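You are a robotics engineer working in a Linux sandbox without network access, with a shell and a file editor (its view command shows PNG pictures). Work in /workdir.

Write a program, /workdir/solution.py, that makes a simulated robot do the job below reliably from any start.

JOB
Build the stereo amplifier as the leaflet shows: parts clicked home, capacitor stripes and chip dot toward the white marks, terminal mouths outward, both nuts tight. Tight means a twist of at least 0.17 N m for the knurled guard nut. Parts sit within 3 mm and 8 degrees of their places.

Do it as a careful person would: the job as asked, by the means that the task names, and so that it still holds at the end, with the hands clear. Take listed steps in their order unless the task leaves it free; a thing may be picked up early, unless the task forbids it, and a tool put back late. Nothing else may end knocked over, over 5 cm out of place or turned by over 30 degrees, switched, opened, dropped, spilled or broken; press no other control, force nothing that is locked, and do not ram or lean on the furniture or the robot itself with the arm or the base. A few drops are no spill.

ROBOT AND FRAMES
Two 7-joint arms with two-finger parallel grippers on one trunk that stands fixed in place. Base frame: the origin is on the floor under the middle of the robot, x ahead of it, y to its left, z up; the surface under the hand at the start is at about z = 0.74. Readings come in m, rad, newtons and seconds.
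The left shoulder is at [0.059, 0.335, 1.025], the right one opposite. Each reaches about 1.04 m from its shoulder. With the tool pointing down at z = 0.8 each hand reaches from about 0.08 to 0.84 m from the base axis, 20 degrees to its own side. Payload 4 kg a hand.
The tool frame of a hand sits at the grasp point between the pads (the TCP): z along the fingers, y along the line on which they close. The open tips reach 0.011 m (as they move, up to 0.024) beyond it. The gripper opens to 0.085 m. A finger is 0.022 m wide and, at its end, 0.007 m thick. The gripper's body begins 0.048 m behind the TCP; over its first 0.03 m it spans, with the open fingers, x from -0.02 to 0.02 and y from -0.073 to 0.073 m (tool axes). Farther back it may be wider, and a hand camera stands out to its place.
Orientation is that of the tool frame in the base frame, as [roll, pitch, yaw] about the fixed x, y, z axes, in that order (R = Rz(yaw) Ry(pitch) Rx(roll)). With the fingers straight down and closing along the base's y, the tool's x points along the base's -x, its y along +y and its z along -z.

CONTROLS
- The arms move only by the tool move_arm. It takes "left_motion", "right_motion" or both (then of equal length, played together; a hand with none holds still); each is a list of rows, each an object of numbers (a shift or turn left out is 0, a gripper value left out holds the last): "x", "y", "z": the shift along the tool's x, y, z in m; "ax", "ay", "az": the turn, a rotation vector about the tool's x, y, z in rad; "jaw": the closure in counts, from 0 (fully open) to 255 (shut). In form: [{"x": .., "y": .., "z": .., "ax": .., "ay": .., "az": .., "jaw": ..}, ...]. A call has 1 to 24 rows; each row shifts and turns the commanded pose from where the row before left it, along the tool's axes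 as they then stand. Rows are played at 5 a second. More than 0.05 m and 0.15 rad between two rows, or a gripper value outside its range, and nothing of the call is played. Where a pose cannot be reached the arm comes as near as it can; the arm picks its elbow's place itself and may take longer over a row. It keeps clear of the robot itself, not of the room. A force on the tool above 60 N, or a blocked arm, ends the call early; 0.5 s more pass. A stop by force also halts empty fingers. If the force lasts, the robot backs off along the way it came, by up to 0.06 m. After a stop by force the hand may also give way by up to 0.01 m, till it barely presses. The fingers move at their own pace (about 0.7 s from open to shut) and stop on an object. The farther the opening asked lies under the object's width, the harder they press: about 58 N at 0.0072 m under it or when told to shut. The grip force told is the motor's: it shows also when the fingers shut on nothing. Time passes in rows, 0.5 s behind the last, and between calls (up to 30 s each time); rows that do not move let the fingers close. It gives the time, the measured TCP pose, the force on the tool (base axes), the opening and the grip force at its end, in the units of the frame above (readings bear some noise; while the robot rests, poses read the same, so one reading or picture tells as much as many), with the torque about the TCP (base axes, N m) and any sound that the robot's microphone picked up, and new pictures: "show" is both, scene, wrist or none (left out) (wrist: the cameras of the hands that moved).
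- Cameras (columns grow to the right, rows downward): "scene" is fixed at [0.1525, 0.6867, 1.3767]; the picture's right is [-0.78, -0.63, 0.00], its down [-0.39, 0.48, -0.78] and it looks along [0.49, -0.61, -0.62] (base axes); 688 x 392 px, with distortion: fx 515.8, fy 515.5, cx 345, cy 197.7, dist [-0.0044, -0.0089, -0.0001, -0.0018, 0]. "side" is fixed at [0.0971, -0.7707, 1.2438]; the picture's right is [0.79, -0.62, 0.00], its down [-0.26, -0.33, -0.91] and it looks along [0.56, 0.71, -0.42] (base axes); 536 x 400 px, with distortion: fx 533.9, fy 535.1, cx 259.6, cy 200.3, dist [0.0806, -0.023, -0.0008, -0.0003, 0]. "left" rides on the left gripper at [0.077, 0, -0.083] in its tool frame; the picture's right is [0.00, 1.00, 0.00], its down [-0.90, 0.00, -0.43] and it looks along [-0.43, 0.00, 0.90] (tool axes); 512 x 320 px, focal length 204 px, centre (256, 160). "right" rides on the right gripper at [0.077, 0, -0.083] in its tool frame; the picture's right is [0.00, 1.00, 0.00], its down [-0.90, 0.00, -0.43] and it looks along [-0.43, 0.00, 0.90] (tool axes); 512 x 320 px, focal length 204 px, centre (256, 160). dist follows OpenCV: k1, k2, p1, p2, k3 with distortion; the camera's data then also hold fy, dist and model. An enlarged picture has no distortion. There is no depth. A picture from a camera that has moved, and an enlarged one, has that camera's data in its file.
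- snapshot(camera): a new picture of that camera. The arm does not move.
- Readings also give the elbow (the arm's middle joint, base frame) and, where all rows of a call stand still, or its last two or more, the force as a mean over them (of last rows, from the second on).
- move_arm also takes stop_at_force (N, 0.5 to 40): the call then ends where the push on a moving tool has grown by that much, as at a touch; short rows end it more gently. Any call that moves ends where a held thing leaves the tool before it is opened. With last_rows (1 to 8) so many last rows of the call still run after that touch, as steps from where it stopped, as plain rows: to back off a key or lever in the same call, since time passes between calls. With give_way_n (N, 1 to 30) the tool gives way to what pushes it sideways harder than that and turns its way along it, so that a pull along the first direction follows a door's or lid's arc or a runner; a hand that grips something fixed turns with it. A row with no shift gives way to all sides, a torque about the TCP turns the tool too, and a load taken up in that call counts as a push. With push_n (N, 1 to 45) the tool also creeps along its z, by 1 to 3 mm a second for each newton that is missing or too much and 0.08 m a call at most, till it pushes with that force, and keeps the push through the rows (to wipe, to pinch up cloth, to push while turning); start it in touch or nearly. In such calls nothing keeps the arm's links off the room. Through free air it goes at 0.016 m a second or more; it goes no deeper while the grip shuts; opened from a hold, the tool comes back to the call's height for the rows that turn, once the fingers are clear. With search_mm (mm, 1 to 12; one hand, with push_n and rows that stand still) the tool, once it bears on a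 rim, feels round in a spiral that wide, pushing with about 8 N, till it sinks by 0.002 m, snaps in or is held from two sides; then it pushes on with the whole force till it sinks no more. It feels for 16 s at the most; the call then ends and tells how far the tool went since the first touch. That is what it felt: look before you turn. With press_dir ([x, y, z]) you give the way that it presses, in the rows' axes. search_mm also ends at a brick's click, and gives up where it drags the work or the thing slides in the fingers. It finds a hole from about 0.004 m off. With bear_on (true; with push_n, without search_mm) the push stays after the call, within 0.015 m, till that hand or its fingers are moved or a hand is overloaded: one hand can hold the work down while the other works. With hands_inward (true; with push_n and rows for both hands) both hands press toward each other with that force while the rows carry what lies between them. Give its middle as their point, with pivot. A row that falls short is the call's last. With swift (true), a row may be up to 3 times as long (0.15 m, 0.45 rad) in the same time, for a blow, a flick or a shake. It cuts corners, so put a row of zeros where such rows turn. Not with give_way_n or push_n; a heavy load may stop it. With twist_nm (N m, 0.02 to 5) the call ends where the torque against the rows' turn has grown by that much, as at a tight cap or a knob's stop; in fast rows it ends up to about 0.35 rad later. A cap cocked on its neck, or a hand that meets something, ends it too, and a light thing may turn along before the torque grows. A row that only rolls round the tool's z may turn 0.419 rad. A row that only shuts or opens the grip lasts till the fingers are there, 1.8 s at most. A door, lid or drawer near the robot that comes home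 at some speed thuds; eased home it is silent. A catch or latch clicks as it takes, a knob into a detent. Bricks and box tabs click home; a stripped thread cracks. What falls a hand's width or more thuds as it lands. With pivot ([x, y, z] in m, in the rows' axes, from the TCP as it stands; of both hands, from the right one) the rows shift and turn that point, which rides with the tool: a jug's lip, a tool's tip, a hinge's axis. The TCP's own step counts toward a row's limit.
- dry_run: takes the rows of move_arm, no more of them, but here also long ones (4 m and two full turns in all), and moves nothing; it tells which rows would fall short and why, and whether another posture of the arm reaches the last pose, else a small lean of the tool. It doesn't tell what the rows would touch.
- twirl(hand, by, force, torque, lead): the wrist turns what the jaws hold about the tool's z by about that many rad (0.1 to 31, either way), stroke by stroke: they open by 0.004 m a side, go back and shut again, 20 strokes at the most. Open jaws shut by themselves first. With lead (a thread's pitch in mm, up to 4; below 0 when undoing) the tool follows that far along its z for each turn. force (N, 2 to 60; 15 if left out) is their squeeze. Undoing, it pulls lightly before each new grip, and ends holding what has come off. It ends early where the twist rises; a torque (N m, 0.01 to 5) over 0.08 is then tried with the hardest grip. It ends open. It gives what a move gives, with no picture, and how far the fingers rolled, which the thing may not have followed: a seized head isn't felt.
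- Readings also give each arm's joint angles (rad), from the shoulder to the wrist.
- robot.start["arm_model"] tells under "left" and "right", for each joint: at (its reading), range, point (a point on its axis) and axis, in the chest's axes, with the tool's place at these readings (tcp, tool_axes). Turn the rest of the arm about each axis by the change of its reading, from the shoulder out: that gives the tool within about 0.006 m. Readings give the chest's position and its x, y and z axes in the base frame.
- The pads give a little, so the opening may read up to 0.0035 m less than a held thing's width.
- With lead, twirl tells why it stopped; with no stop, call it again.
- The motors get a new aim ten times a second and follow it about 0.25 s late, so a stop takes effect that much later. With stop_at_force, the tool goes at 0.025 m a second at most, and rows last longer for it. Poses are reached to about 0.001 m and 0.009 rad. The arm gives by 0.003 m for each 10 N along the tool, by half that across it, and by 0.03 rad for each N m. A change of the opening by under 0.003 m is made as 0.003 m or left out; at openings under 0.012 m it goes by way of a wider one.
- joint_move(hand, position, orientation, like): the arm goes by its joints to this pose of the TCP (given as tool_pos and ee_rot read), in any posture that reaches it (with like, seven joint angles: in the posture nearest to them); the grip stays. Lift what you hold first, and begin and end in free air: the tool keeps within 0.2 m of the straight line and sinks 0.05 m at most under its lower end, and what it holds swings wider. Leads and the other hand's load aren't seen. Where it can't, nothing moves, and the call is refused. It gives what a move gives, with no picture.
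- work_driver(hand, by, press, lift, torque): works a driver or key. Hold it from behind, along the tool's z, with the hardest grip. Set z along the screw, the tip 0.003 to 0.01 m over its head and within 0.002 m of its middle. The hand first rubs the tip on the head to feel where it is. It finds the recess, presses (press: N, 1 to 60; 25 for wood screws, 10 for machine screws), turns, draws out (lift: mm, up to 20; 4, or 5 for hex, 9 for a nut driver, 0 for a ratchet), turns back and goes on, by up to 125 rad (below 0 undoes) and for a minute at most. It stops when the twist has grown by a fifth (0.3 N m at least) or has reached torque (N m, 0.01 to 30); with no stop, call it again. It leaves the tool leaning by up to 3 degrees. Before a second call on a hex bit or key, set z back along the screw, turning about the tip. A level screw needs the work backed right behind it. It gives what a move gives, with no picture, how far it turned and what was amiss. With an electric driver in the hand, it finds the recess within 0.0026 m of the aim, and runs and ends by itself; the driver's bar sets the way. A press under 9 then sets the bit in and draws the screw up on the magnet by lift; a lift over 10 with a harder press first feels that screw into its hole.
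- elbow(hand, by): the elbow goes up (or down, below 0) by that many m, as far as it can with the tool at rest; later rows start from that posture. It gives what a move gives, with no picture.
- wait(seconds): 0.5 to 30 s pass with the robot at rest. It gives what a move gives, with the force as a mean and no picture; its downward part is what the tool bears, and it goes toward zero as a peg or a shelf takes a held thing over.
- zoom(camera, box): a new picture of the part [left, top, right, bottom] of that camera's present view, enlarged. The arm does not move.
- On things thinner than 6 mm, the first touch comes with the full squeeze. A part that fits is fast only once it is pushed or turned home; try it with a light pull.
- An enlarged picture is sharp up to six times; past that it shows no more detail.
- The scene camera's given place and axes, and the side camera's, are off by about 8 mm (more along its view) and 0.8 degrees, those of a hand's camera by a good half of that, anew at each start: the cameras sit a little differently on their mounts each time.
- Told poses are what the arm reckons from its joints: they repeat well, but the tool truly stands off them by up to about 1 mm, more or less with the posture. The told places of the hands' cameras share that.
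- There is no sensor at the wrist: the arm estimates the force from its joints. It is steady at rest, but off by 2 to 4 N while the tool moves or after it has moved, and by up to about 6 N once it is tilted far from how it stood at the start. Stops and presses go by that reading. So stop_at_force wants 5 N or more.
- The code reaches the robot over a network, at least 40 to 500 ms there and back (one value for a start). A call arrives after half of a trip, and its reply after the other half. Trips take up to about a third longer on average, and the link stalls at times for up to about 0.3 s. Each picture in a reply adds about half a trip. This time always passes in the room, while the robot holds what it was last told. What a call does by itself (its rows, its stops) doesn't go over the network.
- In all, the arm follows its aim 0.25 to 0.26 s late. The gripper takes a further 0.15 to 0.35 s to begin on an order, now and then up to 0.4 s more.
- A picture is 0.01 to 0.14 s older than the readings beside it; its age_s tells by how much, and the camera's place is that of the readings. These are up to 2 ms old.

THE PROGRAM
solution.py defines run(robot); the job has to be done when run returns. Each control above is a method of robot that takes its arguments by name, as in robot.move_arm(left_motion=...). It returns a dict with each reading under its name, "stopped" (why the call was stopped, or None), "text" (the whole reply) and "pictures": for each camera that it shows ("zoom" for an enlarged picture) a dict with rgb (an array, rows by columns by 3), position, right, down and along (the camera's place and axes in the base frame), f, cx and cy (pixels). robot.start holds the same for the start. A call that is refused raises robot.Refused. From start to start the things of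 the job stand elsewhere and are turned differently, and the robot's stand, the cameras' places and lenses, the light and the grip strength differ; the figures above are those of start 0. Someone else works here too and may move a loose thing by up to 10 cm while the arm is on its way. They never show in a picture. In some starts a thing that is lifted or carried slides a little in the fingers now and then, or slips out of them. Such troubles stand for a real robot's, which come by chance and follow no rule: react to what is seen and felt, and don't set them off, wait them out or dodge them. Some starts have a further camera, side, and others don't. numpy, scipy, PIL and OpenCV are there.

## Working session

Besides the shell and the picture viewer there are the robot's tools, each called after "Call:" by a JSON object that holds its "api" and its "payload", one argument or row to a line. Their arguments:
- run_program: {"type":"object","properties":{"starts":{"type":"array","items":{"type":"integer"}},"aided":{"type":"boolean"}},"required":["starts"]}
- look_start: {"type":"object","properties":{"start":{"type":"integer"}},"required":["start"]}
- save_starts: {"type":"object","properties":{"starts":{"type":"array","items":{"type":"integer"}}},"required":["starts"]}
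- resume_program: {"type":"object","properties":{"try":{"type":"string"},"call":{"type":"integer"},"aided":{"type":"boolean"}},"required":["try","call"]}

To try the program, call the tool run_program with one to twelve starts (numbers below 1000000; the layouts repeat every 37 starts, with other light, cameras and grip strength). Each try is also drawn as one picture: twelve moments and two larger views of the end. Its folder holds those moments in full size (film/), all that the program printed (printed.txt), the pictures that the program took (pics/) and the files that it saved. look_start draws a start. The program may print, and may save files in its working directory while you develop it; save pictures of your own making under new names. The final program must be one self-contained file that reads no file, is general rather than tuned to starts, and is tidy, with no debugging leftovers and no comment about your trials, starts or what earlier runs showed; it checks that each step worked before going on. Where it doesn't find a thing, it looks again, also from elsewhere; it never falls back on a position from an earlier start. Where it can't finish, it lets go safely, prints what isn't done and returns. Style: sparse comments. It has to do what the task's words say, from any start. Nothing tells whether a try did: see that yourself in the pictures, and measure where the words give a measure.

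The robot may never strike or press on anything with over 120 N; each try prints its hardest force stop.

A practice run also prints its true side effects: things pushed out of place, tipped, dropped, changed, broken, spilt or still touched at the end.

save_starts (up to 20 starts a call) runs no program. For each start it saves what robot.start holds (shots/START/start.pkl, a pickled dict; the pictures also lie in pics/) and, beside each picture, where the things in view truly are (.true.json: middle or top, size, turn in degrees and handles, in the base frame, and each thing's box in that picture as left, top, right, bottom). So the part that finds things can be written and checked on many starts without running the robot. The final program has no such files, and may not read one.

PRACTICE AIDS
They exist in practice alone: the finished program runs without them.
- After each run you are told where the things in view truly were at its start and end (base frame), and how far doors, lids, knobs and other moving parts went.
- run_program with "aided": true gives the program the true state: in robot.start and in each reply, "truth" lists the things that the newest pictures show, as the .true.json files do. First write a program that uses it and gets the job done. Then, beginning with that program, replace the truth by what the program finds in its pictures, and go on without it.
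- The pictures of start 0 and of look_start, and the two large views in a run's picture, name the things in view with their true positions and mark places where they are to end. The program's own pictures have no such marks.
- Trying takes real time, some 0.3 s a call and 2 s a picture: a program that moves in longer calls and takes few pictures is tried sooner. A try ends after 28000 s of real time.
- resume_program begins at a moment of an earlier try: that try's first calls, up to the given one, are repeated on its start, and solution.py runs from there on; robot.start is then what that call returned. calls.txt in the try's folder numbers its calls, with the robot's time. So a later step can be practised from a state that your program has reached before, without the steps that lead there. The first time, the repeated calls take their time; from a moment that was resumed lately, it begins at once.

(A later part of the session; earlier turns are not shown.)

```bash
cd /workdir; cat src/h_workshop.py; cat src/i_grasps.py
```

```text
# ---------------------------------------------------------------- looking about

def attitudes(leans, ways):
    """Turns of the tool: straight down, and leaning by some degrees in so many ways."""
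    leans = [np.eye(3)] + [turn(heading(2 * np.pi * k / ways) * lean * DEG) for lean in leans for k in range(ways)]
    return np.array([lean @ spin(yaw * DEG) @ DOWN for lean in leans for yaw in range(0, 360, 15)])


ATTITUDES, FINE_ATTITUDES = attitudes((14, 28, 42), 8), attitudes((14, 28, 42, 54), 24)
SLANTS = [EZ] + [heading(a * DEG, 22 * DEG) for a in (180, 90, 270)]


class Workshop:
    """Both arms and what they know of the bench, in the board's frame."""

    def __init__(self, robot):
        self.robot = robot
        self.arms = [Arm(robot, hand) for hand in HANDS]
        self.active = None
        self.board, self.leaflet = HERE, frame(p=[0.2, 0.046, TABLE])
        self.bench = bare_bench(self.leaflet)
        self.clutter, self.cleared = np.zeros((2, *Relief.SIZE), np.uint8)
        self.things, self.references = [], []
        self.wary, self.jolted = True, False

    def relief(self, without=(), bare=False):
        """What the hands must keep clear of; while the bench isn't known, they keep high."""
        relief = Relief(np.maximum(self.bench.heights, 0.09) if self.wary and not bare else self.bench.heights)
        relief.add(CHASSIS, self.board).add(BOARD, self.board)
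        for thing in self.things:
            if thing not in without:
                thing.add_to(relief)
        return relief

    def park(self, arm):
        if arm.twist() > 1:
            arm.unwind(self.relief())
        arm.withdraw((0.27, 0.22, -0.02), self.relief())

    def take_turn(self, arm):
        """One arm works at a time; the other waits aside."""
        if self.active is not arm:
            self.park(self.arms[arm is self.arms[0]])
            self.active = arm

    def look(self, point, distance, width, dislike, arms=None, sights=(0, 17, 34)):
        """A picture of the point. dislike rates directions from the point to the camera."""
        relief, options = self.relief(), []
        screens = self.relief([t for t in self.things if not t.kind or np.linalg.norm(t.spot - point) < 0.025], bare=True)
        for sight, arm in itertools.product(sights, arms or self.arms):
            back = ATTITUDES @ heading(0, np.pi - sight * DEG)
            poses = frame(ATTITUDES, point + back * distance - ATTITUDES @ CAMERA[:3, 3])
            strain = arm.strain(poses)
            hidden = ~screens.lets_see(point, point + back * distance)
            cost = (dislike(back) + 6 * np.maximum(strain - 0.25, 0) + 1.5 * np.arccos(-ATTITUDES[:, 2, 2].clip(-1, 1))
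                    + 0.25 * np.abs(arm.posture(poses)[2] - arm.joints[6]) + 1.5 * (arm is not self.active) + 12 * hidden)
            options += [(cost[k], arm, poses[k]) for k in np.flatnonzero(strain < 0.9)]
        failures = 0
        for _, arm, pose in sorted(options, key=lambda option: option[0]):
            if relief.passes(pose, WIDE):
                self.take_turn(arm)
                try:
                    arm.travel(pose, relief, opening=WIDE)
                except OutOfReach:
                    failures += 1
                    if failures < 6:
                        continue
                    raise
                arm.rest()
                return arm.photo(point, width)
        raise OutOfReach("no place to look from")

    def look_down(self, point, slant=EZ, distance=0.3, width=0.44):
        return self.look(point, distance, width, lambda back: -25 * back @ slant + 20 * (back @ slant < 0.77), sights=(14,))

    def find_board(self):
        """Sets both arms' frames roughly on the board."""
        level = 0.74 - TABLE
        for attempt in range(4):
            views = [arm.photo() for arm in self.arms]
            patches = [blue_patch(view, level) for view in views]
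            found = [pose for pose, sides in patches if np.abs(sides / MM - BOARD_SIZE).max() < 30]
            if found:
                for arm in self.arms:
                    arm.agree(frame(p=-np.mean(found, 0)[:3, 3]))
                return views
            for arm in self.arms:
                spot = [0.42 + 0.05 * attempt, arm.side * (0.16 + 0.06 * attempt), 1.05]
                arm.follow(line(arm.aim, frame(DOWN, spot)))
        raise Stuck("the board isn't to be seen")

    def calibrate(self, arm):
        """Finds how the camera sits on the hand, and sets the arm's frame on the board."""
        self.take_turn(arm)
        arm.grip(0.04)
        arm.rest()
        finger_view = arm.photo(apply(arm.tool, [0, 0, 0.003]), 0.095)
        fingers = fit_fingers(finger_view, arm.camera)
        if fingers.support < 0.86:
            self.park(arm)
            raise Trouble(f"the {arm.hand} camera doesn't make out its fingers")
        arm.mount = inverse(finger_view.told) @ finger_view.tool @ inverse(fingers.pose) @ finger_view.pose
        sightings = []
        for yaw, x, y in ((0, 0, 35), (0, 0, -35), (90, 0, 0), (180, 0, 0), (45, 0, 0), (135, 0, 0), (20, -20, 0)):
            around = heading(np.pi + arm.side * yaw * DEG, 17 * DEG)
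            spot = np.array([x, y, 0]) * MM
            view = self.look(spot, 0.27, 0.42 if 40 < yaw < 140 else 0.36, lambda back: -150 * back @ around, [arm], (17,))
            seen = fit_board(view, sightings[-1][1].pose if sightings else blue_patch(view, 0)[0])
            log('cal', arm.hand, yaw, seen.support); keep(view, f'cal_{arm.hand}_{len(sightings)}')
            if seen.support > 0.6:
                sightings.append((view, seen))
            if len(sightings) == 4:
                arm.mount, board, misses = solve_mount(sightings, finger_view, fingers, arm.mount)
                log('mount', fingers.support, gap(HERE, arm.mount) / np.repeat([MM, DEG], 3), 'board', gap(HERE, board) / np.repeat([MM, DEG], 3), misses.round(1))
                keep(finger_view, f'fin_{arm.hand}')
                return arm.agree(inverse(board))
        raise Trouble(f"the {arm.hand} camera couldn't be set on the board")

    def note_fixtures(self, views):
        """Finds the leaflet in the first views, and keeps pictures of the bare chassis."""
        seen = fit_leaflet(views)
        log('leaflet', seen.support, gap(HERE, seen.pose) / np.repeat([MM, DEG], 3))
        if seen.support > 0.5:
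            self.leaflet = seen.pose
            self.bench = bare_bench(self.leaflet)
        spots = np.array([[0.04, -0.01, 0], [0.04, 0.11, 0]])
        self.references = [(spot, self.look_down(spot)) for spot in spots]
        for _, view in self.references: keep(view, 'ref')

    def find_board_again(self):
        built = [thing for thing in self.things if thing.place is not None]
        for slant in SLANTS:
            self.wary = True
            guess, sides = blue_patch(self.look_down(self.board[:3, 3], slant, 0.34, 0.56), 0)
            guess = guess @ frame(p=EX * (BOARD_SIZE[0] * MM - sides[0]) / 2)  # the guard plate may hide its far side
            view = self.look_down(guess[:3, 3], slant, 0.27, 0.38)
            view.screens += [(thing.kind.shape, guess @ thing.place) for thing in built]
            seen = fit_board(view, guess)
            log('REFIND', keep(view, 'refind'), sides * 1e3, seen.support, gap(HERE, guess) / np.repeat([MM, DEG], 3), gap(HERE, seen.pose) / np.repeat([MM, DEG], 3))
            if seen.support > 0.55:
                board = frame(turn_onto(seen.pose[:3, 2], EZ) @ seen.pose[:3, :3], seen.pose[:3, 3] * [1, 1, 0])
                if np.abs(apply(board, BOARD_RIM.hull) - apply(self.board, BOARD_RIM.hull)).max() > 1.5 * MM:
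                    self.board = board
                for thing in built:
                    thing.see(thing.kind, self.board @ thing.place)
                self.wary = self.jolted = False
                return
        raise Stuck("the board isn't to be found again")

    def parts(self):
        parts = [(t.kind.shape, t.pose) for t in self.things if t.kind]
        return parts + [(shape, lifted(pose, -0.017)) for shape, pose in parts if shape.radius > 0.1]

    def known(self):
        return [(HOLDERS, HERE), (CHASSIS, self.board), (BOARD, self.board), (LEAFLET, self.leaflet), *self.parts()]

    def survey(self, slant, near=None):
        """Looks over the bench from above, or only near a point; gives the pictures."""
        x, y = np.meshgrid(np.arange(-0.3, 0.35, 0.01), np.arange(-0.52, 0.6, 0.01), indexing="ij")
        cells, views = np.stack([x, y, 0 * x + MAT + 0.006], -1), []
        unseen = np.abs((x - 0.01) / 0.33) ** 2.5 + np.abs((y - 0.03) / 0.53) ** 2.5 < 1
        if near is not None:
            unseen = np.hypot(x - near[0], y - near[1]) < 0.13
        for side in (y < 0, y >= 0)[::1 if self.active is self.arms[1] else -1]:
            while True:
                unseen &= self.relief(bare=True).height(cells, 8) < MAT + MM
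                gain = cv2.GaussianBlur((unseen & side).astype(np.float32), (0, 0), 6, borderType=cv2.BORDER_CONSTANT)
                nearby = np.linalg.norm(cells - self.active.tool[:3, 3], axis=2)
                i, j = np.unravel_index((gain * (unseen & side) / (0.6 + nearby)).argmax(), gain.shape)
                if gain[i, j] < 0.02 or not unseen[i, j]:
                    break
                unseen[max(i - 2, 0):i + 3, max(j - 2, 0):j + 3] = False
                with contextlib.suppress(OutOfReach):
                    views.append(self.look_down(cells[i, j], slant))
                    log('sv', cells[i, j], float(gain[i, j]), keep(views[-1], 'sv'))
                    self.note_patches(views[-1], odd_patches(views[-1], self.known()))
                    unseen[unseen] = ~views[-1].shows(cells[unseen], 14, self.known())
        self.wary = False
        return views

    def search_chassis(self):
        """Takes the first pictures of the chassis again, to see what has come to lie on it."""
        for spot, before in self.references:
            arm = self.arms[HANDS.index(before.hand)]
            self.take_turn(arm)
            with contextlib.suppress(OutOfReach):
                arm.travel(self.board @ before.tool, self.relief(), opening=WIDE)
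                arm.rest()
                view = arm.photo(apply(self.board, spot), 0.44)
                for patch in changed_patches(view, before, self.board, self.parts()):
                    log('changed', keep(view, 'again') if 0 else '', patch.points.mean(0) * 1e3, patch.width, patch.length, float(patch.tint))
                    self.note_thing(patch, 2.6 - 4 * min(patch.tint, 0.4) + (patch.width < 13))
                keep(view, 'again')

    def note_patches(self, view, patches):
        for patch in patches:
            spot = patch.points.mean(0)
            if patch.width > 65 and patch.tint > 0.3 or patch.cut and abs(spot[1] - 0.04) > 0.485 and patch.length > 60:
                self.note_clutter(patch.points)
            else:
                self.note_thing(patch, patch.cut + 2 * (patch.width < 19) + angle(view.pose[:3, 3] - spot, EZ))

    def note_thing(self, patch, doubt):
        thing = Thing(patch.points.mean(0), cv2.convexHull(patch.points[:, :2].astype(np.float32))[:, 0], doubt)
        twins = [t for t in self.things if not t.kind and np.linalg.norm((t.spot - thing.spot)[:2]) < 0.02]
        if patch.length < 120 and all(doubt < twin.doubt for twin in twins):
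            self.things = [t for t in self.things if t not in twins] + [thing]

    def look_closely(self, point, earlier, width=0.115):
        """A slanting close view, from another side than the earlier ones."""
        sides = [unit((view.pose[:3, 3] - point)[:2]) for view in earlier]

        def dislike(back):
            alike = sum(3 * np.maximum(unit(back[:, :2]) @ side + 0.4, 0) ** 2 for side in sides)
            return ((np.arccos(back[:, 2]) - 36 * DEG) / (11 * DEG)) ** 2 + alike

        return self.look(point, 0.2, width, dislike)

    def note_clutter(self, points, there=True):
        """Large things such as cloths are taken for steep heaps. Where a part has been recognised there is none."""
        cells = self.bench.cells(points)
        if there:
            self.clutter[cells[:, 0], cells[:, 1]] = 1
            self.clutter = cv2.morphologyEx(self.clutter, cv2.MORPH_CLOSE, np.ones((9, 9)))
        else:
            self.cleared |= cv2.dilate(cv2.fillConvexPoly(0 * self.cleared, cv2.convexHull(cells[:, ::-1].copy()), 1), disc(13))
        if there or (self.clutter & self.cleared).any():
            self.clutter &= 1 - self.cleared
            depth = cv2.distanceTransform(cv2.morphologyEx(self.clutter, cv2.MORPH_OPEN, np.ones((13, 13))), cv2.DIST_L2, 3) * MM
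            heap = np.where(depth > 0, TABLE + np.minimum(0.025 + 2 * depth, 0.115), TABLE)
            self.bench = Relief(np.maximum(bare_bench(self.leaflet).heights, heap).astype(np.float32))

    def missing(self):
        return [kind for kind in KIT if sum(thing.kind is kind for thing in self.things) < len(kind.places)]

    def loose(self, kinds=KIT):
        return [thing for thing in self.things if thing.kind in kinds and thing.place is None]

    def screens(self, near, without=None):
        """The board, the chassis and the parts that may hide something near a point."""
        parts = [t for t in self.things if t.kind and t is not without and np.linalg.norm(t.spot - near) < 0.13]
        return [(BOARD, self.board), (CHASSIS, self.board)] + [(t.kind.shape, t.pose) for t in parts]

    def guesses(self, views, spot, tilted, earlier=()):
        ground = bare_bench(self.leaflet).add(CHASSIS, self.board).add(BOARD, self.board)
        for thing in self.things:
            if thing.place is not None:
                thing.add_to(ground)
        kinds = [kind for kind in self.missing() if kind is not PLATE]
        found = recognise(views, spot, floors_round(spot, ground), kinds, tilted, self.screens(spot), earlier)
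        spots = np.array([thing.spot for thing in self.things if thing.kind] + [EZ])
        return [g for g in found if np.linalg.norm(spots - apply(g.pose, g.kind.shape.middle), axis=1).min() > 0.01]

    def examine(self, thing):
        """Looks at a thing from several sides; it stays on the list only if it is a missing part."""
        views, guesses, spot = [], [], thing.spot
        try:
            while len(views) < 4:
                views.append(self.look_closely(spot, views))
                guesses = self.guesses(views, spot, False, guesses[:1])
                if len(views) > 1 and not (guesses and convincing(guesses[0])):
                    guesses = sorted(guesses + self.guesses(views, spot, True), key=lambda guess: -guess.merit)
                best = guesses[0] if guesses else Guess(None, None, 0, -1)
                log('exam', spot * 1e3, keep(views[-1], 'close'), best.kind and best.kind.name, best.support, best.merit, guesses and lead(guesses))
                if len(views) > 1 and convincing(best) and lead(guesses, len(views) < 4) > (15, 10, 4)[len(views) - 2]:
                    self.note_clutter(apply(best.pose, best.kind.shape.hull), False)
                    thing.marks_seen = lead(guesses) > 4
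                    return thing.see(best.kind, best.pose)
                if len(views) > 1 and best.merit < (0, 15, 15)[len(views) - 2]:
                    break
                if convincing(best):
                    spot = apply(best.pose, best.kind.shape.middle)
        except OutOfReach:
            pass
        self.things.remove(thing)

    def look_again(self, thing):
        """Examines the spot where a lost part was last seen."""
        self.things.append(Thing(thing.spot, apply(thing.pose, thing.kind.shape.hull)[:, :2]))
        self.examine(self.things[-1])

    def examine_all(self, done):
        """Examines things, the likeliest and nearest first, till no part is missing; done collects their spots."""
        while set(self.missing()) - {PLATE} and not all(thing.kind for thing in self.things):
            spots = np.array([thing.spot for thing in self.things if thing.kind] + [EZ])
            thing = min((thing for thing in self.things if not thing.kind),
                        key=lambda t: max(t.doubt, 0.9) + 1.5 * np.linalg.norm(t.spot - self.active.tool[:3, 3])
                        + 4 * (np.linalg.norm((spots - t.spot)[:, :2], axis=1).min() < 0.03))
            if any(np.linalg.norm(thing.spot - spot) < 0.008 for spot in done):
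                self.things.remove(thing)
            else:
                done.append(thing.spot)
                self.examine(thing)
        self.things = [thing for thing in self.things if thing.kind]

    def find_plate(self, slant, near):
        """The guard plate is too long for a close look. It comes on rails behind the board."""
        spots = [(0.135, 0.046), (0.05, 0.3), (0.05, -0.22), (-0.17, 0.2), (-0.17, -0.12)] if near is None else [near[:2]]
        for spot in spots:
            with contextlib.suppress(OutOfReach):
                pose, sides = orange_patch(self.look_down(np.r_[spot, -0.01], slant, 0.33, 0.6), -0.01)
                log('orange', pose[:3, 3] * 1e3, sides * 1e3)
                if sides[1] > 0.13:
                    across = pose[:3, 0] * np.sign(pose[0, 0] or 1)
                    views = [self.look_down(pose[:3, 3], unit(EZ - lean * across), 0.28, 0.4) for lean in (-0.1, 0.55)]
                    seen = fit_plate(views)
                    log('plate', seen.support, gap(HERE, seen.pose) / np.repeat([MM, DEG], 3), [keep(view, 'plate') for view in views])
                    if seen.support > 0.6:
                        return self.things.append(Thing(None).see(PLATE, seen.pose))

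    def gather(self, kinds, slants, near=None):
        """Searches till no part of these kinds is missing; all over the bench, or only near a point."""
        for slant in slants:
            if PLATE in kinds and PLATE in self.missing():
                self.find_plate(slant, near)
            if not set(kinds) & set(self.missing()) - {PLATE}:
                continue
            log('search', [k.name for k in self.missing()], near)
            first, done = self.wary, []
            views = self.survey(slant, near)
            self.examine_all(done)
            by_chassis = near is None or np.linalg.norm(near - apply(self.board, CHASSIS.middle)) < 0.3
            if set(kinds) & set(self.missing()) and by_chassis and not first:
                self.search_chassis()
                self.examine_all(done)
            if self.missing():
                for view in views:
                    self.note_patches(view, odd_patches(view, self.known()))
                self.examine_all(done)


# ---------------------------------------------------------------- how to hold a part

SLACK = 7 * MM
Grasps = namedtuple("Grasps", "turns widths spots costs")
Move = namedtuple("Move", "cost arm grasp hold width start end")


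@functools.lru_cache(None)
def grasps_of(kind):
    """Ways to hold a kind: the tool's turns in the part's frame, and for each some places of the TCP with their costs."""
    rows = []
    for side, tilt in itertools.product(kind.sides, np.arange(0, 360, 10) * DEG):
        size, closing = np.r_[side.section, side.top - side.bottom], np.eye(3)[side.axis]
        middle = EZ * (side.top + side.bottom) / 2
        patch = np.stack(np.meshgrid(*(np.linspace(-s, s, int(s / 0.4) + 1) for s in size * (1 - closing) / 2)), -1).reshape(-1, 3)
        ahead = turn(closing * tilt) @ (EX if side.axis == 2 else -EZ)
        across = np.cross(closing, ahead)
        x, z = patch @ across, patch @ ahead
        steps = np.arange(-8, 9) * max(1.5, np.ptp(x) / 16) if kind.folds or abs(ahead[2]) < 0.999 else np.zeros(17)
        offset, depth = (a.ravel() for a in np.meshgrid(steps, z.min() + np.arange(3, 24) * (1 if np.ptp(z) > 14 else 0.7)))
        inset = np.minimum(FINGER / MM - np.abs(x - offset[:, None]), depth[:, None] - z)
        touch = np.clip(inset, 0, 1)
        touch /= touch.sum(1, keepdims=True) + 1e-9
        spread = np.sqrt(np.maximum(touch @ (x * x + z * z) - (touch @ x) ** 2 - (touch @ z) ** 2, 1e-3))
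        tips = middle + offset[:, None] * across + depth[:, None] * ahead
        costs = (7 / spread + 5 / inset.max(1).clip(0.01, 8) + 0.04 * np.abs(touch @ x - offset) + 0.03 * np.abs(touch @ x)
                 + 0.05 * np.maximum(depth - z.min() - 14, 0))
        lowest = tips[:, 2] - FINGER / MM * abs(across[2]) - 38 * max(ahead[2], 0)
        costs[(costs > 11) | (lowest < side.floor) | (depth - (kind.shape.hull / MM - middle).dot(ahead).min() > 36)] = np.inf
        width = size[side.axis] * MM
        for sense in (1, -1):
            rows.append((np.c_[sense * across, sense * closing, ahead], width, tips * MM - ahead * tip_depth(width), costs + side.cost))
    return Grasps(*(np.array(column) for column in zip(*rows)))


class Stand:
    """What it costs each arm to use each grasp on a part that stands in one of some poses.

    shunned lists arms with the tool poses in which they had trouble.
    """

    def __init__(self, arms, kind, poses, relief, shunned, lean=65 * DEG, lean_cost=1.0):
        grasps = self.grasps = grasps_of(kind)
        self.arms, self.poses = arms, poses
        self.costs = np.full((len(arms), *grasps.costs.shape), np.inf, np.float32)
        self.choice = np.zeros(self.costs.shape, np.uint8)
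        for k, pose in enumerate(poses):
            tools = pose @ frame(grasps.turns, grasps.spots.mean(1))
            leans, skews = np.arccos(-tools[:, 2, 2].clip(-1, 1)), np.abs(tools[:, 2, 1])
            strains = np.array([np.maximum(arm.strain(tools), arm.strain(shifted(tools, EZ * 0.05))) for arm in arms])
            efforts = 5 * np.maximum(strains - 0.3, 0) ** 2 + 0.3 * strains + lean_cost * leans ** 2 + 2 * skews
            for arm, tool in shunned:
                near = np.linalg.norm(tools[:, :3, 3] - tool[:3, 3], axis=1) < 0.035
                efforts[arms.index(arm)] += 2.5 * near * ((tools[:, :3, :3] * tool[:3, :3]).sum((1, 2)) > 2.8)
            efforts[(strains > 0.92) | (leans > lean + 0.01) | (skews > 0.6)] = np.inf
            for g in np.flatnonzero(np.isfinite(efforts).any(0)):
                worth = np.isfinite(grasps.costs[g]) & (efforts[:, g, None] < self.costs[:, g]).any(0)
                worth[worth] = relief.admits(tools[g, :3, :3], apply(pose, grasps.spots[g, worth]), grasps.widths[g] + SLACK)
                better = worth & (efforts[:, g, None] < self.costs[:, g])
                self.costs[:, g] = np.where(better, efforts[:, g, None], self.costs[:, g])
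                self.choice[:, g][better] = k
        self.usable = np.isfinite(self.costs).any((0, 2))

    def move_to(self, other):
        """The best way to take the part from here to there."""
        shared = np.flatnonzero(self.usable & other.usable)
        if not len(shared):
            return Move(np.inf, *[None] * 6)
        costs = self.costs[:, shared] + other.costs[:, shared] + self.grasps.costs[shared]
        a, g, m = np.unravel_index(costs.argmin(), costs.shape)
        cost, g = costs[a, g, m], shared[g]
        return Move(cost, self.arms[a], (a, g), frame(self.grasps.turns[g], self.grasps.spots[g, m]), self.grasps.widths[g],
                    self.poses[self.choice[a, g, m]], other.poses[other.choice[a, g, m]])


def views_of(kind, pose):
    """The poses that tell the same of a part; a round one is first spun till its x is level."""
    if not kind.folds:
        pose = pose @ frame(spin(np.arctan2(-pose[2, 0], pose[2, 1])))
        return pose @ kind.twins[::2 if abs(pose[2, 2]) > 0.8 else 12]
    return pose @ kind.twins


def resting(kind, R, spot):
    return frame(R, spot - [*(R @ kind.shape.middle)[:2], (kind.shape.hull @ R[2]).min()])


def free_spots(arms, relief, near):
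    """Level places with room round them to put a part down on, the best first."""
    x, y = np.meshgrid(np.arange(-0.26, 0.13, 0.01), np.arange(-0.42, 0.45, 0.01), indexing="ij")
    spots = np.stack([x, y, 0 * x], -1).reshape(-1, 3)
    spots[:, 2] = relief.height(spots)
    ring = heading(np.arange(16) * np.pi / 8, np.full(16, np.pi / 2)).T
    level = (np.abs(relief.height(spots[:, None] + 0.035 * ring) - spots[:, 2:]).max(1) < MM) & (spots[:, 2] < MAT + MM)
    spots = spots[level & (relief.height(spots, 30) < spots[:, 2] + MM)]
    crowding = sum(np.mean(relief.height(spots[:, None] + r * ring, 14) > spots[:, 2:] + 0.01, 1) for r in (0.05, 0.075, 0.1))
    spans = np.array([np.abs(np.linalg.norm((spots - arm.shoulder)[:, :2], axis=1) - 0.53) for arm in arms])
    costs = 1.5 * crowding + 8 * spans.min(0) + 5 * spans.max(0) + np.linalg.norm(spots - near, axis=1)
    while np.isfinite(costs).any():
        spot = spots[costs.argmin()]
        costs[np.linalg.norm(spots - spot, axis=1) < 0.09] = np.inf
        yield spot


def plan(arms, kind, pose, place, relief, shunned):
    """The next move toward the place, if any, and whether it ends there or on the bench, for a new grasp."""
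    detour = 3.5
    here = Stand(arms, kind, views_of(kind, pose), relief, shunned)
    there = Stand(arms, kind, views_of(kind, lifted(place, kind.short)), relief, shunned, kind.lean, 3.0)
    direct = here.move_to(there)
    best, total = direct, direct.cost
    rests = kind.turns(kind.ups, 30 * DEG) if here.usable.any() and there.usable.any() else []
    for k, spot in enumerate(free_spots(arms, relief, pose[:3, 3]) if rests else ()):
        if total < 2 * grasps_of(kind).costs.min() + detour + 2 + 6 * k or k > 3:
            break
        stages = [Stand(arms, kind, views_of(kind, resting(kind, R, spot)), relief, shunned) for R in rests]
        onward = np.array([stage.move_to(there).cost for stage in stages])
        moves = [here.move_to(stage) for stage in stages]
        for stage, move, rest in zip(stages, moves, onward):
            if np.isfinite(move.cost) and not np.isfinite(rest):
                rest = detour + min([stage.move_to(stages[j]).cost + onward[j] for j in np.argsort(onward)[:12]])
            if move.cost + detour + rest < total:
                best, total = move, move.cost + detour + rest
    return (best if np.isfinite(total) else None), best is direct


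def pressing_poses(arms, top, relief, shift=0 * EZ):
    """Arms, and poses in which their shut finger tips touch the top of a part and can go on by the shift; the best first."""
    corners = np.c_[oblong(22, 14) * MM, np.full(4, tip_depth(SHUT))] @ np.swapaxes(FINE_ATTITUDES, 1, 2)
    lowest = corners[..., 2:] < corners[..., 2:].min(1, keepdims=True) + 0.5 * MM
    poses = frame(FINE_ATTITUDES, top - (corners * lowest).sum(1) / lowest.sum(1))
    options = []
    for arm in arms:
        strain = np.maximum(arm.strain(poses), arm.strain(shifted(poses, shift)))
        costs = strain.clip(0.3) + 4 * np.arccos(-poses[:, 2, 2].clip(-1, 1)) + 0.05 * np.abs(arm.posture(poses)[2] - arm.joints[6])
        options += [(costs[k] + 0.2 * (arm is not arms[0]), arm, poses[k]) for k in np.flatnonzero(strain < 0.9)]
    for _, arm, pose in sorted(options, key=lambda option: option[0]):
        if relief.admits(pose[:3, :3], pose[:3, 3] - EZ * 2 * MM + np.outer((0, 0.5, 1), shift), SHUT).all():
            yield arm, pose


def ways_out(kind, pose, relief):
    """Shifts that take a part into the open and toward the board without meeting anything, the best first."""
    hull, ring = apply(pose, kind.shape.hull), heading(np.arange(24) * np.pi / 12, np.full(24, np.pi / 2)).T

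    def cost(shift):
        met = (relief.height(hull + shift * np.linspace(0.2, 1, 8)[:, None, None]) > hull[:, 2] + MM).mean()
        round_it = relief.height(hull.mean(0) + shift + ring * np.array([0.025, 0.045, 0.07])[:, None, None])
        return met + np.clip(round_it - hull[:, 2].min(), 0, 0.03).mean() + 0.04 * np.linalg.norm(hull.mean(0) + shift + 0.1 * EX)

    return sorted([*ring * 0.04, *ring[::2] * 0.07], key=cost)
```

```bash
cd /workdir; cat src/b_shapes.py; ls runs | tail -15
```

```text
# ---------------------------------------------------------------- the hand

SHUT, WIDE = 0.0, 0.085
FINGER = 11 * MM
CAMERA = frame(np.array([[0, -0.9028, -0.43], [1, 0, 0], [0, -0.43, 0.9028]]), [0.077, 0, -0.083])


def tip_depth(opening):
    """How far the finger tips reach beyond the TCP."""
    return np.sqrt(0.05715 ** 2 - (opening / 2 - 0.006) ** 2) - 0.03285


def hand_boxes(opening):
    """Low and high corners of boxes round the hand's half on the +y side; the pad comes first."""
    t, h = tip_depth(opening) / MM, opening / 2 / MM
    boxes = np.array([
        (-11, h, t - 38, 11, h + 7.2, t), (-8, h + 7, t - 38, 8, h + 13, t - 7),
        (-19.5, h - 2, t - 52, 19.5, h + 19, t - 37), (-14, h + 10, t - 62, 14, h + 31, t - 42),
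        (-20, -1, -95, 20, max(62, h + 31), t - 60), (-38, -1, -160, 38, 43, -88),
        (-45, -1, -330, 45, 45, -150), (70, -1, -114, 108, 17, -76), (38, -1, -125, 80, 8, -92),
        (-60, -1, -122, -38, 18, -80), (38, -1, -185, 88, 47, -142)]) * MM
    return boxes[:, :3], boxes[:, 3:]


@functools.lru_cache(None)
def hand_points(millimetres):
    """Points along the fingers' edges, and over the rest of the hand, at that opening."""
    clouds = []
    for k, (low, high) in enumerate(zip(*hand_boxes(millimetres * MM))):
        spacing = (3.2 if k < 2 else 15 if high[2] > -0.14 else 22) * MM
        axes = [np.linspace(a, b, int((b - a) / spacing) + 2) for a, b in zip(low, high)]
        grid = np.stack(np.meshgrid(*axes), -1).reshape(-1, 3)
        faces = ((grid == low) | (grid == high)).sum(1)
        grid = grid[(faces > (k < 2)) & (grid[:, 1] > 0)]
        clouds.append(np.vstack([grid, grid * [1, -1, 1]]))
    return np.vstack(clouds[:2]), np.vstack(clouds[2:])


def hand_screen(opening):
    """What of the hand can get before its own camera."""
    shape = Shape()
    for low, high in list(zip(*hand_boxes(opening)))[:5]:
        (x, y, _), (width, depth, _) = (low + high) / 2 / MM, (high - low) / MM
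        for side in (1, -1):
            shape.prism(oblong(width, depth, x, side * y), low[2] / MM, high[2] / MM, "black", traced="")
    return shape


def pad_shape(opening):
    """The pads' light front faces and far edges, on which a hand camera is calibrated."""
    shape, t, h = Shape(), tip_depth(opening) / MM, opening / 2 / MM
    for side in (1, -1):
        shape.mark(oblong(5.05, 34, side * (h + 4.0), t - 20.2), 0, 11, "grey")
        shape.lines.append((*np.array([[-11, side * h, t - 5], [-11, side * h, t - 36]]) * MM, EX, EX, False))
    shape.corners.append(np.zeros((1, 3)))
    return shape.finish(1.0)


# ---------------------------------------------------------------- the kit, in mm from the middle of the board's face

BOARD_SIZE = 150, 216
TABLE, MAT = -28 * MM, -20 * MM
POSTS, POST_TOP = ((48, 97), (48, -97)), 59
PINS, PIN_TOP = ((48, 22), (48, -22)), 26
SHAFTS, SHAFT_TOP = ((-50, 75), (-50, 25), (-50, -31)), 17
SOCKETS = (
    (48, 61, 28.1, 28.1, 5.8), (48, -61, 28.1, 28.1, 5.8), (48, 0, 21.2, 25.1, 5.8),
    (0, 43, 22.1, 22.1, 5.8), (0, -41, 22.1, 22.1, 5.8), (0, 1, 20.7, 24.0, 5.8),
    (0, -89.4, 25.5, 19.7, 5.8), (-50, -89.4, 25.5, 19.7, 5.8), (0, 85, 10.5, 24.1, 10))


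def board_shape():
    shape = Shape().prism(oblong(*BOARD_SIZE), -1.6, 0, "blue", traced="t")
    for x, y, width, depth, height in SOCKETS:
        shape.prism(oblong(width, depth, x, y), 0, height, "black")
    for x, y in ((31, 61), (31, -61), (34.5, 0)):
        shape.mark(oblong(4.6, 12.5, x, y), 2, 0.3, "white")
    for k in range(17):
        shape.mark(oblong(2.2, 3.4, -30.2, 85.1 - 8.52 * k), 2, 0.6, "white")
    for (x, y), ring in zip(SHAFTS, (12.8, 12.8, 16.85)):
        shape.mark(circle(ring + 0.4, x, y), 2, 0.1, "white").mark(circle(ring - 0.4, x, y), 2, 0.1, "blue")
        shape.prism(oblong(12.7, 11.7, x, y), 0, 5.6, "silver", traced="t")
        shape.prism(circle(3, x, y, 12), 5.6, SHAFT_TOP, "silver", traced="s")
    for spots, radius, top in ((POSTS, 2.2, POST_TOP), (PINS, 1.5, PIN_TOP)):
        for x, y in spots:
            shape.prism(circle(radius, x, y, 12), 0, top, "silver", traced="s")
    return shape.finish(1.5)


BOARD = board_shape()
BOARD_RIM = Shape().prism(oblong(*BOARD_SIZE), -1.6, 0, "blue", traced="t").finish(2.5)


def blocks(*outlines_and_tops):
    shape = Shape()
    for outline, top in outlines_and_tops:
        shape.prism(outline, MAT / MM, top, "grey", traced="")
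    return shape.finish()


CHASSIS = blocks((oblong(160, 318, 0, 46), -9), (circle(37.5, 0, 163), 26), (circle(6, 0, 163, 8), 30),
                 (oblong(16, 10, -18, 104), 3), (oblong(22, 20, -15, 119), 12))
HOLDERS = blocks((oblong(56, 11, 135, 106), -8), (oblong(56, 11, 135, -14), -8), (oblong(12, 27, 35, 381), -8),
                 *((circle(2.2, 114, y, 8), -7) for y in (-170, -230, -290)), (circle(5, 163, 403, 8), -19.5))


def leaflet_shape():
    """A wedge from the leaflet's foot to the wall, traced on the sheet's rim."""
    shape = Shape().prism(oblong(180, 421, 90), 0, 258, "white", taper=oblong(30, 421, 165), traced="")
    rim, normal, _ = shape.faces[2]
    shape.lines += [(a, b, normal, normal, False) for a, b in zip(rim, np.roll(rim, -1, 0))]
    return shape.finish(6)


LEAFLET = leaflet_shape()
MAT_SHAPE = Shape().prism(oblong(270, 738, 40, 46), TABLE / MM, MAT / MM, "mat").finish(4)
WALL, SHELF = 0.375, 0.56


def capacitor_shape():
    shape = Shape().prism(oblong(22.75, 22.75), 0, 3.4, "plain").prism(circle(10.4), 3.4, 7.9, None, traced="")
    shape.prism(circle(11), 7.9, 33.4, "dark", "glossy", traced="st").mark(circle(8.85), 2, 33.8, "glossy")
    for normal in (heading(151.5 * DEG), heading(208.5 * DEG)):
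        shape.lines.append(((11.1 * normal + 8 * EZ) * MM, (11.1 * normal + 33 * EZ) * MM, normal, normal, False))
    shape.mark(oblong(10.5, 25.8, 0, 20.8), 0, -10.5, "pale", -1, traced=False)
    shape.mark(oblong(6, 9, -7, 21.3), 0, 9, "glossy", traced=False)
    return shape.mark(oblong(12, 9, 3, 21.3), 1, -9.5, "rough", -1, traced=False).finish()


def chip_shape():
    shape = Shape().prism(oblong(15.55, 19.6), 0, 12.15, "plain")
    for side in (1, -1):
        shape.mark(oblong(14, 7, 0, 4.5), 1, side * 10, "rough", side, traced=False)
    return shape.mark(oblong(8.4, 16.2, 2.15), 2, 12.45, "glossy").mark(circle(2.05, -5.2, 0, 12), 2, 12.45, None).finish()


def terminal_shape():
    shape = Shape().prism(oblong(19.6, 13.65), 0, 17.6, "plain")
    for x in (-5, 5):
        shape.mark(oblong(6, 6.5, x, 11.1), 1, -7.15, None, -1).mark(circle(2.55, x, 1.4, 12), 2, 18.07, None)
    return shape.finish()


def fuse_shape():
    shape = Shape().prism(oblong(4.8, 18.6), 6.3, 18.45, "plain", "glossy")
    for y in (-4.6, 4.6):
        shape.prism(oblong(0.8, 5, 0, y), 0, 6.3, None, traced="bs")
    return shape.finish()


def sink_shape():
    shape = Shape().prism(oblong(29.6, 54), 0, 4.2, "glossy")
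    for k in range(8):
        shape.prism(oblong(29.6, 1.35, 0, (k - 3.5) * 4.38), 4.2, 22.1, "glossy", traced="st")
    for y in (-22.1, 22.1):
        shape.mark(circle(2.25, 0, y, 12), 2, 4.2, None)
    return shape.finish(2)


def plate_shape():
    shape = Shape().prism(oblong(46, 218), 0, 5, "glossy")
    for y, radius in ((-97, 2.8), (97, 2.8), (-32, 5), (-16, 5), (0, 5), (16, 5), (32, 5)):
        shape.mark(circle(radius, 0, y, 12), 2, 5, None)
    return shape.finish(2)


def lettered_box(width, depth, height, letters):
    shape = Shape().prism(oblong(width, depth), 0, height, "plain", "glossy")
    return shape.mark(oblong(*letters), 2, height, "rough", traced=False).finish()


def bored(shape, radius, bottom, top=None):
    shape.mark(circle(radius, corners=12), 2, bottom, None, -1)
    return (shape if top is None else shape.mark(circle(radius, corners=12), 2, top, None)).finish()


def sleeve_shape():
    return bored(Shape().prism(circle(6.5), 0, 41.3, "shaded", "plain"), 2.8, 0, 41.3)


def nut_shape():
    shape = Shape().prism(circle(6.15), 0, 4.05, "glossy", traced="bs").prism(circle(10.75), 4.05, 12.5, "glossy")
    return bored(shape, 2.85, 0, 12.5)


def knob_shape(radius):
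    shape = Shape().prism(circle(radius), 0, 15.45, "glossy")
    return bored(shape.prism(circle(radius), 15.45, 16.65, None, "plain", circle(radius - 0.95), "t"), 3, 0)


# Two faces of a block on which the pads can close along an axis; the pads stay above the floor. Poor holds have a cost.
Side = namedtuple("Side", "axis section bottom top floor cost", defaults=[-np.inf, 0])


def box_sides(width, depth, bottom, top):
    return [Side(axis, (width, depth), bottom, top) for axis in range(3)]


def barrel_side(diameter, bottom, top, axis=0, floor=-np.inf):
    return Side(axis, np.roll([diameter, 3], axis), bottom, top, floor)


class Kind:
    """A kind of part.

    It looks alike every 1/folds of a turn about its z; round ones have 0 folds. It may be put down with one of the ups
    pointing up. Its place begins at the height of the rim. The hand that puts it there may lean by so many degrees, need
    not go the last short mm, and pushes with so many newtons; 0 is for parts that don't click. Till it is home it may
    tip by wobble degrees.
    """

    def __init__(self, name, shape, folds, tint, places, sides, ups=None, reversible=False, lean=60, short=0, rim=5.8, push=25,
                 wobble=6):
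        self.name, self.shape, self.folds, self.tint, self.reversible = name, shape, folds, np.array(tint), reversible
        self.places = [frame(p=np.array(place) * MM) for place in places]
        self.sides, self.ups = sides, FACES if ups is None else ups
        self.lean, self.short, self.rim, self.push, self.wobble = lean * DEG, short * MM, rim * MM, push, wobble * DEG

    def off_tint(self, tints):
        """How far tints are from the part's own, which glare washes out."""
        depth = np.clip(tints @ self.tint / (self.tint @ self.tint), 0.55, 1.2)
        return np.linalg.norm(tints - depth[..., None] * self.tint, axis=-1)

    def twins(self):
        """The moves that leave the part looking the same."""
        folds, middle = self.folds or 24, self.shape.middle
        turns = [spin(2 * np.pi * k / folds) @ flip for flip in (np.eye(3), DOWN)[:1 + self.reversible] for k in range(folds)]
        return np.array([frame(R, middle - R @ middle) for R in turns])

    def doubles(self):
        """The moves that leave the part's outline the same, but put its marks elsewhere; no move comes first."""
        hull, middle, moves = self.shape.hull, self.shape.middle, [HERE]
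        for move in (frame(R, middle - R @ middle) for R in Rotation.create_group("O").as_matrix()):
            misfit = np.linalg.norm(apply(move, hull)[:, None] - hull, axis=2).min(1).max()
            if self.push and misfit < 1.3 * MM and not any(self.alike(move, other, MM, 5 * DEG) for other in moves):
                moves.append(move)
        return np.array(moves)

    def turns(self, ups, step):
        """The orientations in which one of the directions of the part points up."""
        kept, turns = [], []
        for up in ups:
            if not kept or (self.twins[:, :3, :3] @ up @ np.transpose(kept)).max() < np.cos(0.7 * step):
                kept.append(up)
                span = 2 * np.pi if abs(up[2]) < 0.999 else 2 * np.pi / self.folds if self.folds else 0
                turns += [spin(yaw) @ turn_onto(up, EZ) for yaw in np.linspace(0, span, int(span / step) + 1, endpoint=False)]
        return turns

    def rests(self):
        return self.turns(FACES, 2.4 * MM / self.shape.radius)

    def tilts(self):
        return self.turns(directions(130), max(3.6 * MM / self.shape.radius, 0.19))

    def twin_near(self, pose, other):
        """The same pose of the part, told so that it differs least from the other."""
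        poses = pose @ self.twins
        pose = poses[(poses[:, :3, :3] * other[:3, :3]).sum((1, 2)).argmax()]
        if not self.folds:
            D = pose[:3, :3].T @ other[:3, :3]
            pose = pose @ frame(spin(np.arctan2(D[1, 0] - D[0, 1], D[0, 0] + D[1, 1])))
        return pose

    def alike(self, A, B, shift, tilt):
        if np.linalg.norm(apply(A, self.shape.middle) - apply(B, self.shape.middle)) > shift:
            return False
        return (self.twin_near(A, B)[:3, :3] * B[:3, :3]).sum() > 1 + 2 * np.cos(tilt)


NEUTRAL = 0, -0.06
UPRIGHT, SIDES = [EZ], [EX, EY, -EX, -EY]
FACES = [*UPRIGHT, *SIDES, -EZ]
RELAY = Kind("relay", lettered_box(15.15, 18.65, 15.1, (9, 15)), 2, (-0.5, 0.28), [(0, 1, 2)], box_sides(15.5, 19, 0, 15.5))
FUSE = Kind("fuse", fuse_shape(), 2, (1.26, -0.1), [(0, 85, 0.75)], box_sides(5, 19, 6.3, 18.5)[:2]
            + [Side(2, (1.5, 14), 0, 18.5)], [EX], short=4, rim=10, push=11, wobble=20)
CHIP = Kind("chip", chip_shape(), 1, NEUTRAL, [(48, 0, 2.6)], box_sides(16, 20, 0, 12.3))
TERMINAL = Kind("terminal", terminal_shape(), 1, (-0.62, -0.51), [(0, -89.4, 2), (-50, -89.4, 2)], box_sides(20, 14, 0, 18))
CHOKE = Kind("choke", lettered_box(16.65, 16.65, 13.5, (6, 6)), 4, NEUTRAL, [(0, 43, 2), (0, -41, 2)], box_sides(17, 17, 0, 14)[1:])
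CAPACITOR = Kind("capacitor", capacitor_shape(), 1, NEUTRAL, [(48, 61, 2), (48, -61, 2)],
                 [barrel_side(22, 8, 33.4, axis, floor=4.5) for axis in (0, 1)]
                 + [Side(2, (16, 16), 0, 33.8), Side(0, (23, 23), 0, 3.4, cost=6)], UPRIGHT + SIDES)
SINK = Kind("heat sink", sink_shape(), 2, (0.48, -0.94), [(48, 0, 15)],
            [Side(0, (30, 32), 0, 22), Side(1, (30, 32), 5, 22, 5.5), Side(1, (30, 54.3), 0, 4.2, cost=4)],
            [EZ, EX, -EZ], lean=30, rim=PIN_TOP, push=0)
SLEEVE = Kind("sleeve", sleeve_shape(), 0, NEUTRAL, [(x, y, 0) for x, y in POSTS],
              [barrel_side(13, 0, 41.3), Side(2, (10, 10), 0, 41.3)], [EZ, EY], reversible=True, lean=30, rim=POST_TOP, push=0)
PLATE = Kind("guard plate", plate_shape(), 2, (0.7, -0.9), [(48, 0, 42)], [Side(0, (46, 150), 0, 5)], [],
             lean=30, rim=POST_TOP, push=0)
NUT = Kind("nut", nut_shape(), 0, (0.2, -0.84), [(x, y, 46.8) for x, y in POSTS], [barrel_side(21.6, 4, 12.5)], [EZ, EY],
           lean=0, rim=POST_TOP, push=0)
VOLUME = Kind("volume knob", knob_shape(14.45), 0, NEUTRAL, [(*SHAFTS[2], 6.5)], [barrel_side(28.8, 0, 15.5)], [EZ, EY],
              lean=20, rim=SHAFT_TOP)
TONE = Kind("tone knob", knob_shape(10.5), 0, NEUTRAL, [(x, y, 6.5) for x, y in SHAFTS[:2]], [barrel_side(20.6, 0, 15.5)],
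            [EZ, EY], lean=20, rim=SHAFT_TOP)
KIT = RELAY, FUSE, CHIP, TERMINAL, CHOKE, CAPACITOR, SINK, SLEEVE, PLATE, NUT, VOLUME, TONE
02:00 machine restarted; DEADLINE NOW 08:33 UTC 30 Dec
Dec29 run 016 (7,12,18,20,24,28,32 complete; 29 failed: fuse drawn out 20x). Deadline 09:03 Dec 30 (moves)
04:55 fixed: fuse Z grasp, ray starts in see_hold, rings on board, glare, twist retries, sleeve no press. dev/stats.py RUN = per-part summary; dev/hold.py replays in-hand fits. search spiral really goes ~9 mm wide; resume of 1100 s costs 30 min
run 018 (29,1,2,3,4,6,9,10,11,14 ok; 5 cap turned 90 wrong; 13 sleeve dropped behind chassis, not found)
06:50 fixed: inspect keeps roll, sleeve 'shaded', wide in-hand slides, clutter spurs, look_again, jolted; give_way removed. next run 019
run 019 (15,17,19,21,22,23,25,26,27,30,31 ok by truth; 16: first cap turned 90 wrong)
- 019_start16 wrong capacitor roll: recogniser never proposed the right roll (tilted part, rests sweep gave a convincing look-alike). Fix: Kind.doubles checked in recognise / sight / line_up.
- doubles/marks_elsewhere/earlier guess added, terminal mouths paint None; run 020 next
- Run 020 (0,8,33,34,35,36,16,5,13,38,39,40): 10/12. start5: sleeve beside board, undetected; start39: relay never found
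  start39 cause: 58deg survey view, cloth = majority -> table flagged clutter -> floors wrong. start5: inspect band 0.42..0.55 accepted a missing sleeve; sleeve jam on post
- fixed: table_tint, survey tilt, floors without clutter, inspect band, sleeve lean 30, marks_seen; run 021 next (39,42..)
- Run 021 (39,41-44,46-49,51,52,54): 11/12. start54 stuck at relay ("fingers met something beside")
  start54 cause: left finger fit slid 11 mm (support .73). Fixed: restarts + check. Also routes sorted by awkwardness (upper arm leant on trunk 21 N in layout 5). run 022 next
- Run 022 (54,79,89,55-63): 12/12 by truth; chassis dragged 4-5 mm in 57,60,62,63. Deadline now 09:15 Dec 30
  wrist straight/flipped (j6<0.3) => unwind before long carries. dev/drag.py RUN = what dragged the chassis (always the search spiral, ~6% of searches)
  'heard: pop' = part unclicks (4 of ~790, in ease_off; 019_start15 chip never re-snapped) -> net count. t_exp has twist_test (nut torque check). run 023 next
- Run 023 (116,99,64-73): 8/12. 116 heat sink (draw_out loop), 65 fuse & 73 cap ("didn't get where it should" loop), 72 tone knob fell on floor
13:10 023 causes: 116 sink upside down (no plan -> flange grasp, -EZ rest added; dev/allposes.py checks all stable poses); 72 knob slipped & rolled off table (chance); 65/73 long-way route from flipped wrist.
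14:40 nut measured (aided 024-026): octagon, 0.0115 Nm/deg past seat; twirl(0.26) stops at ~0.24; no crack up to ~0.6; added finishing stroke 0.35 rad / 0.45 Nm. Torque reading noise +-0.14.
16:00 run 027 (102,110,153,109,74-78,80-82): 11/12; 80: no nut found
024_start68
025_start68
026_start68
027_start102
027_start109
027_start110
027_start153
027_start74
027_start75
027_start76
027_start77
027_start78
027_start80
027_start81
027_start82
```

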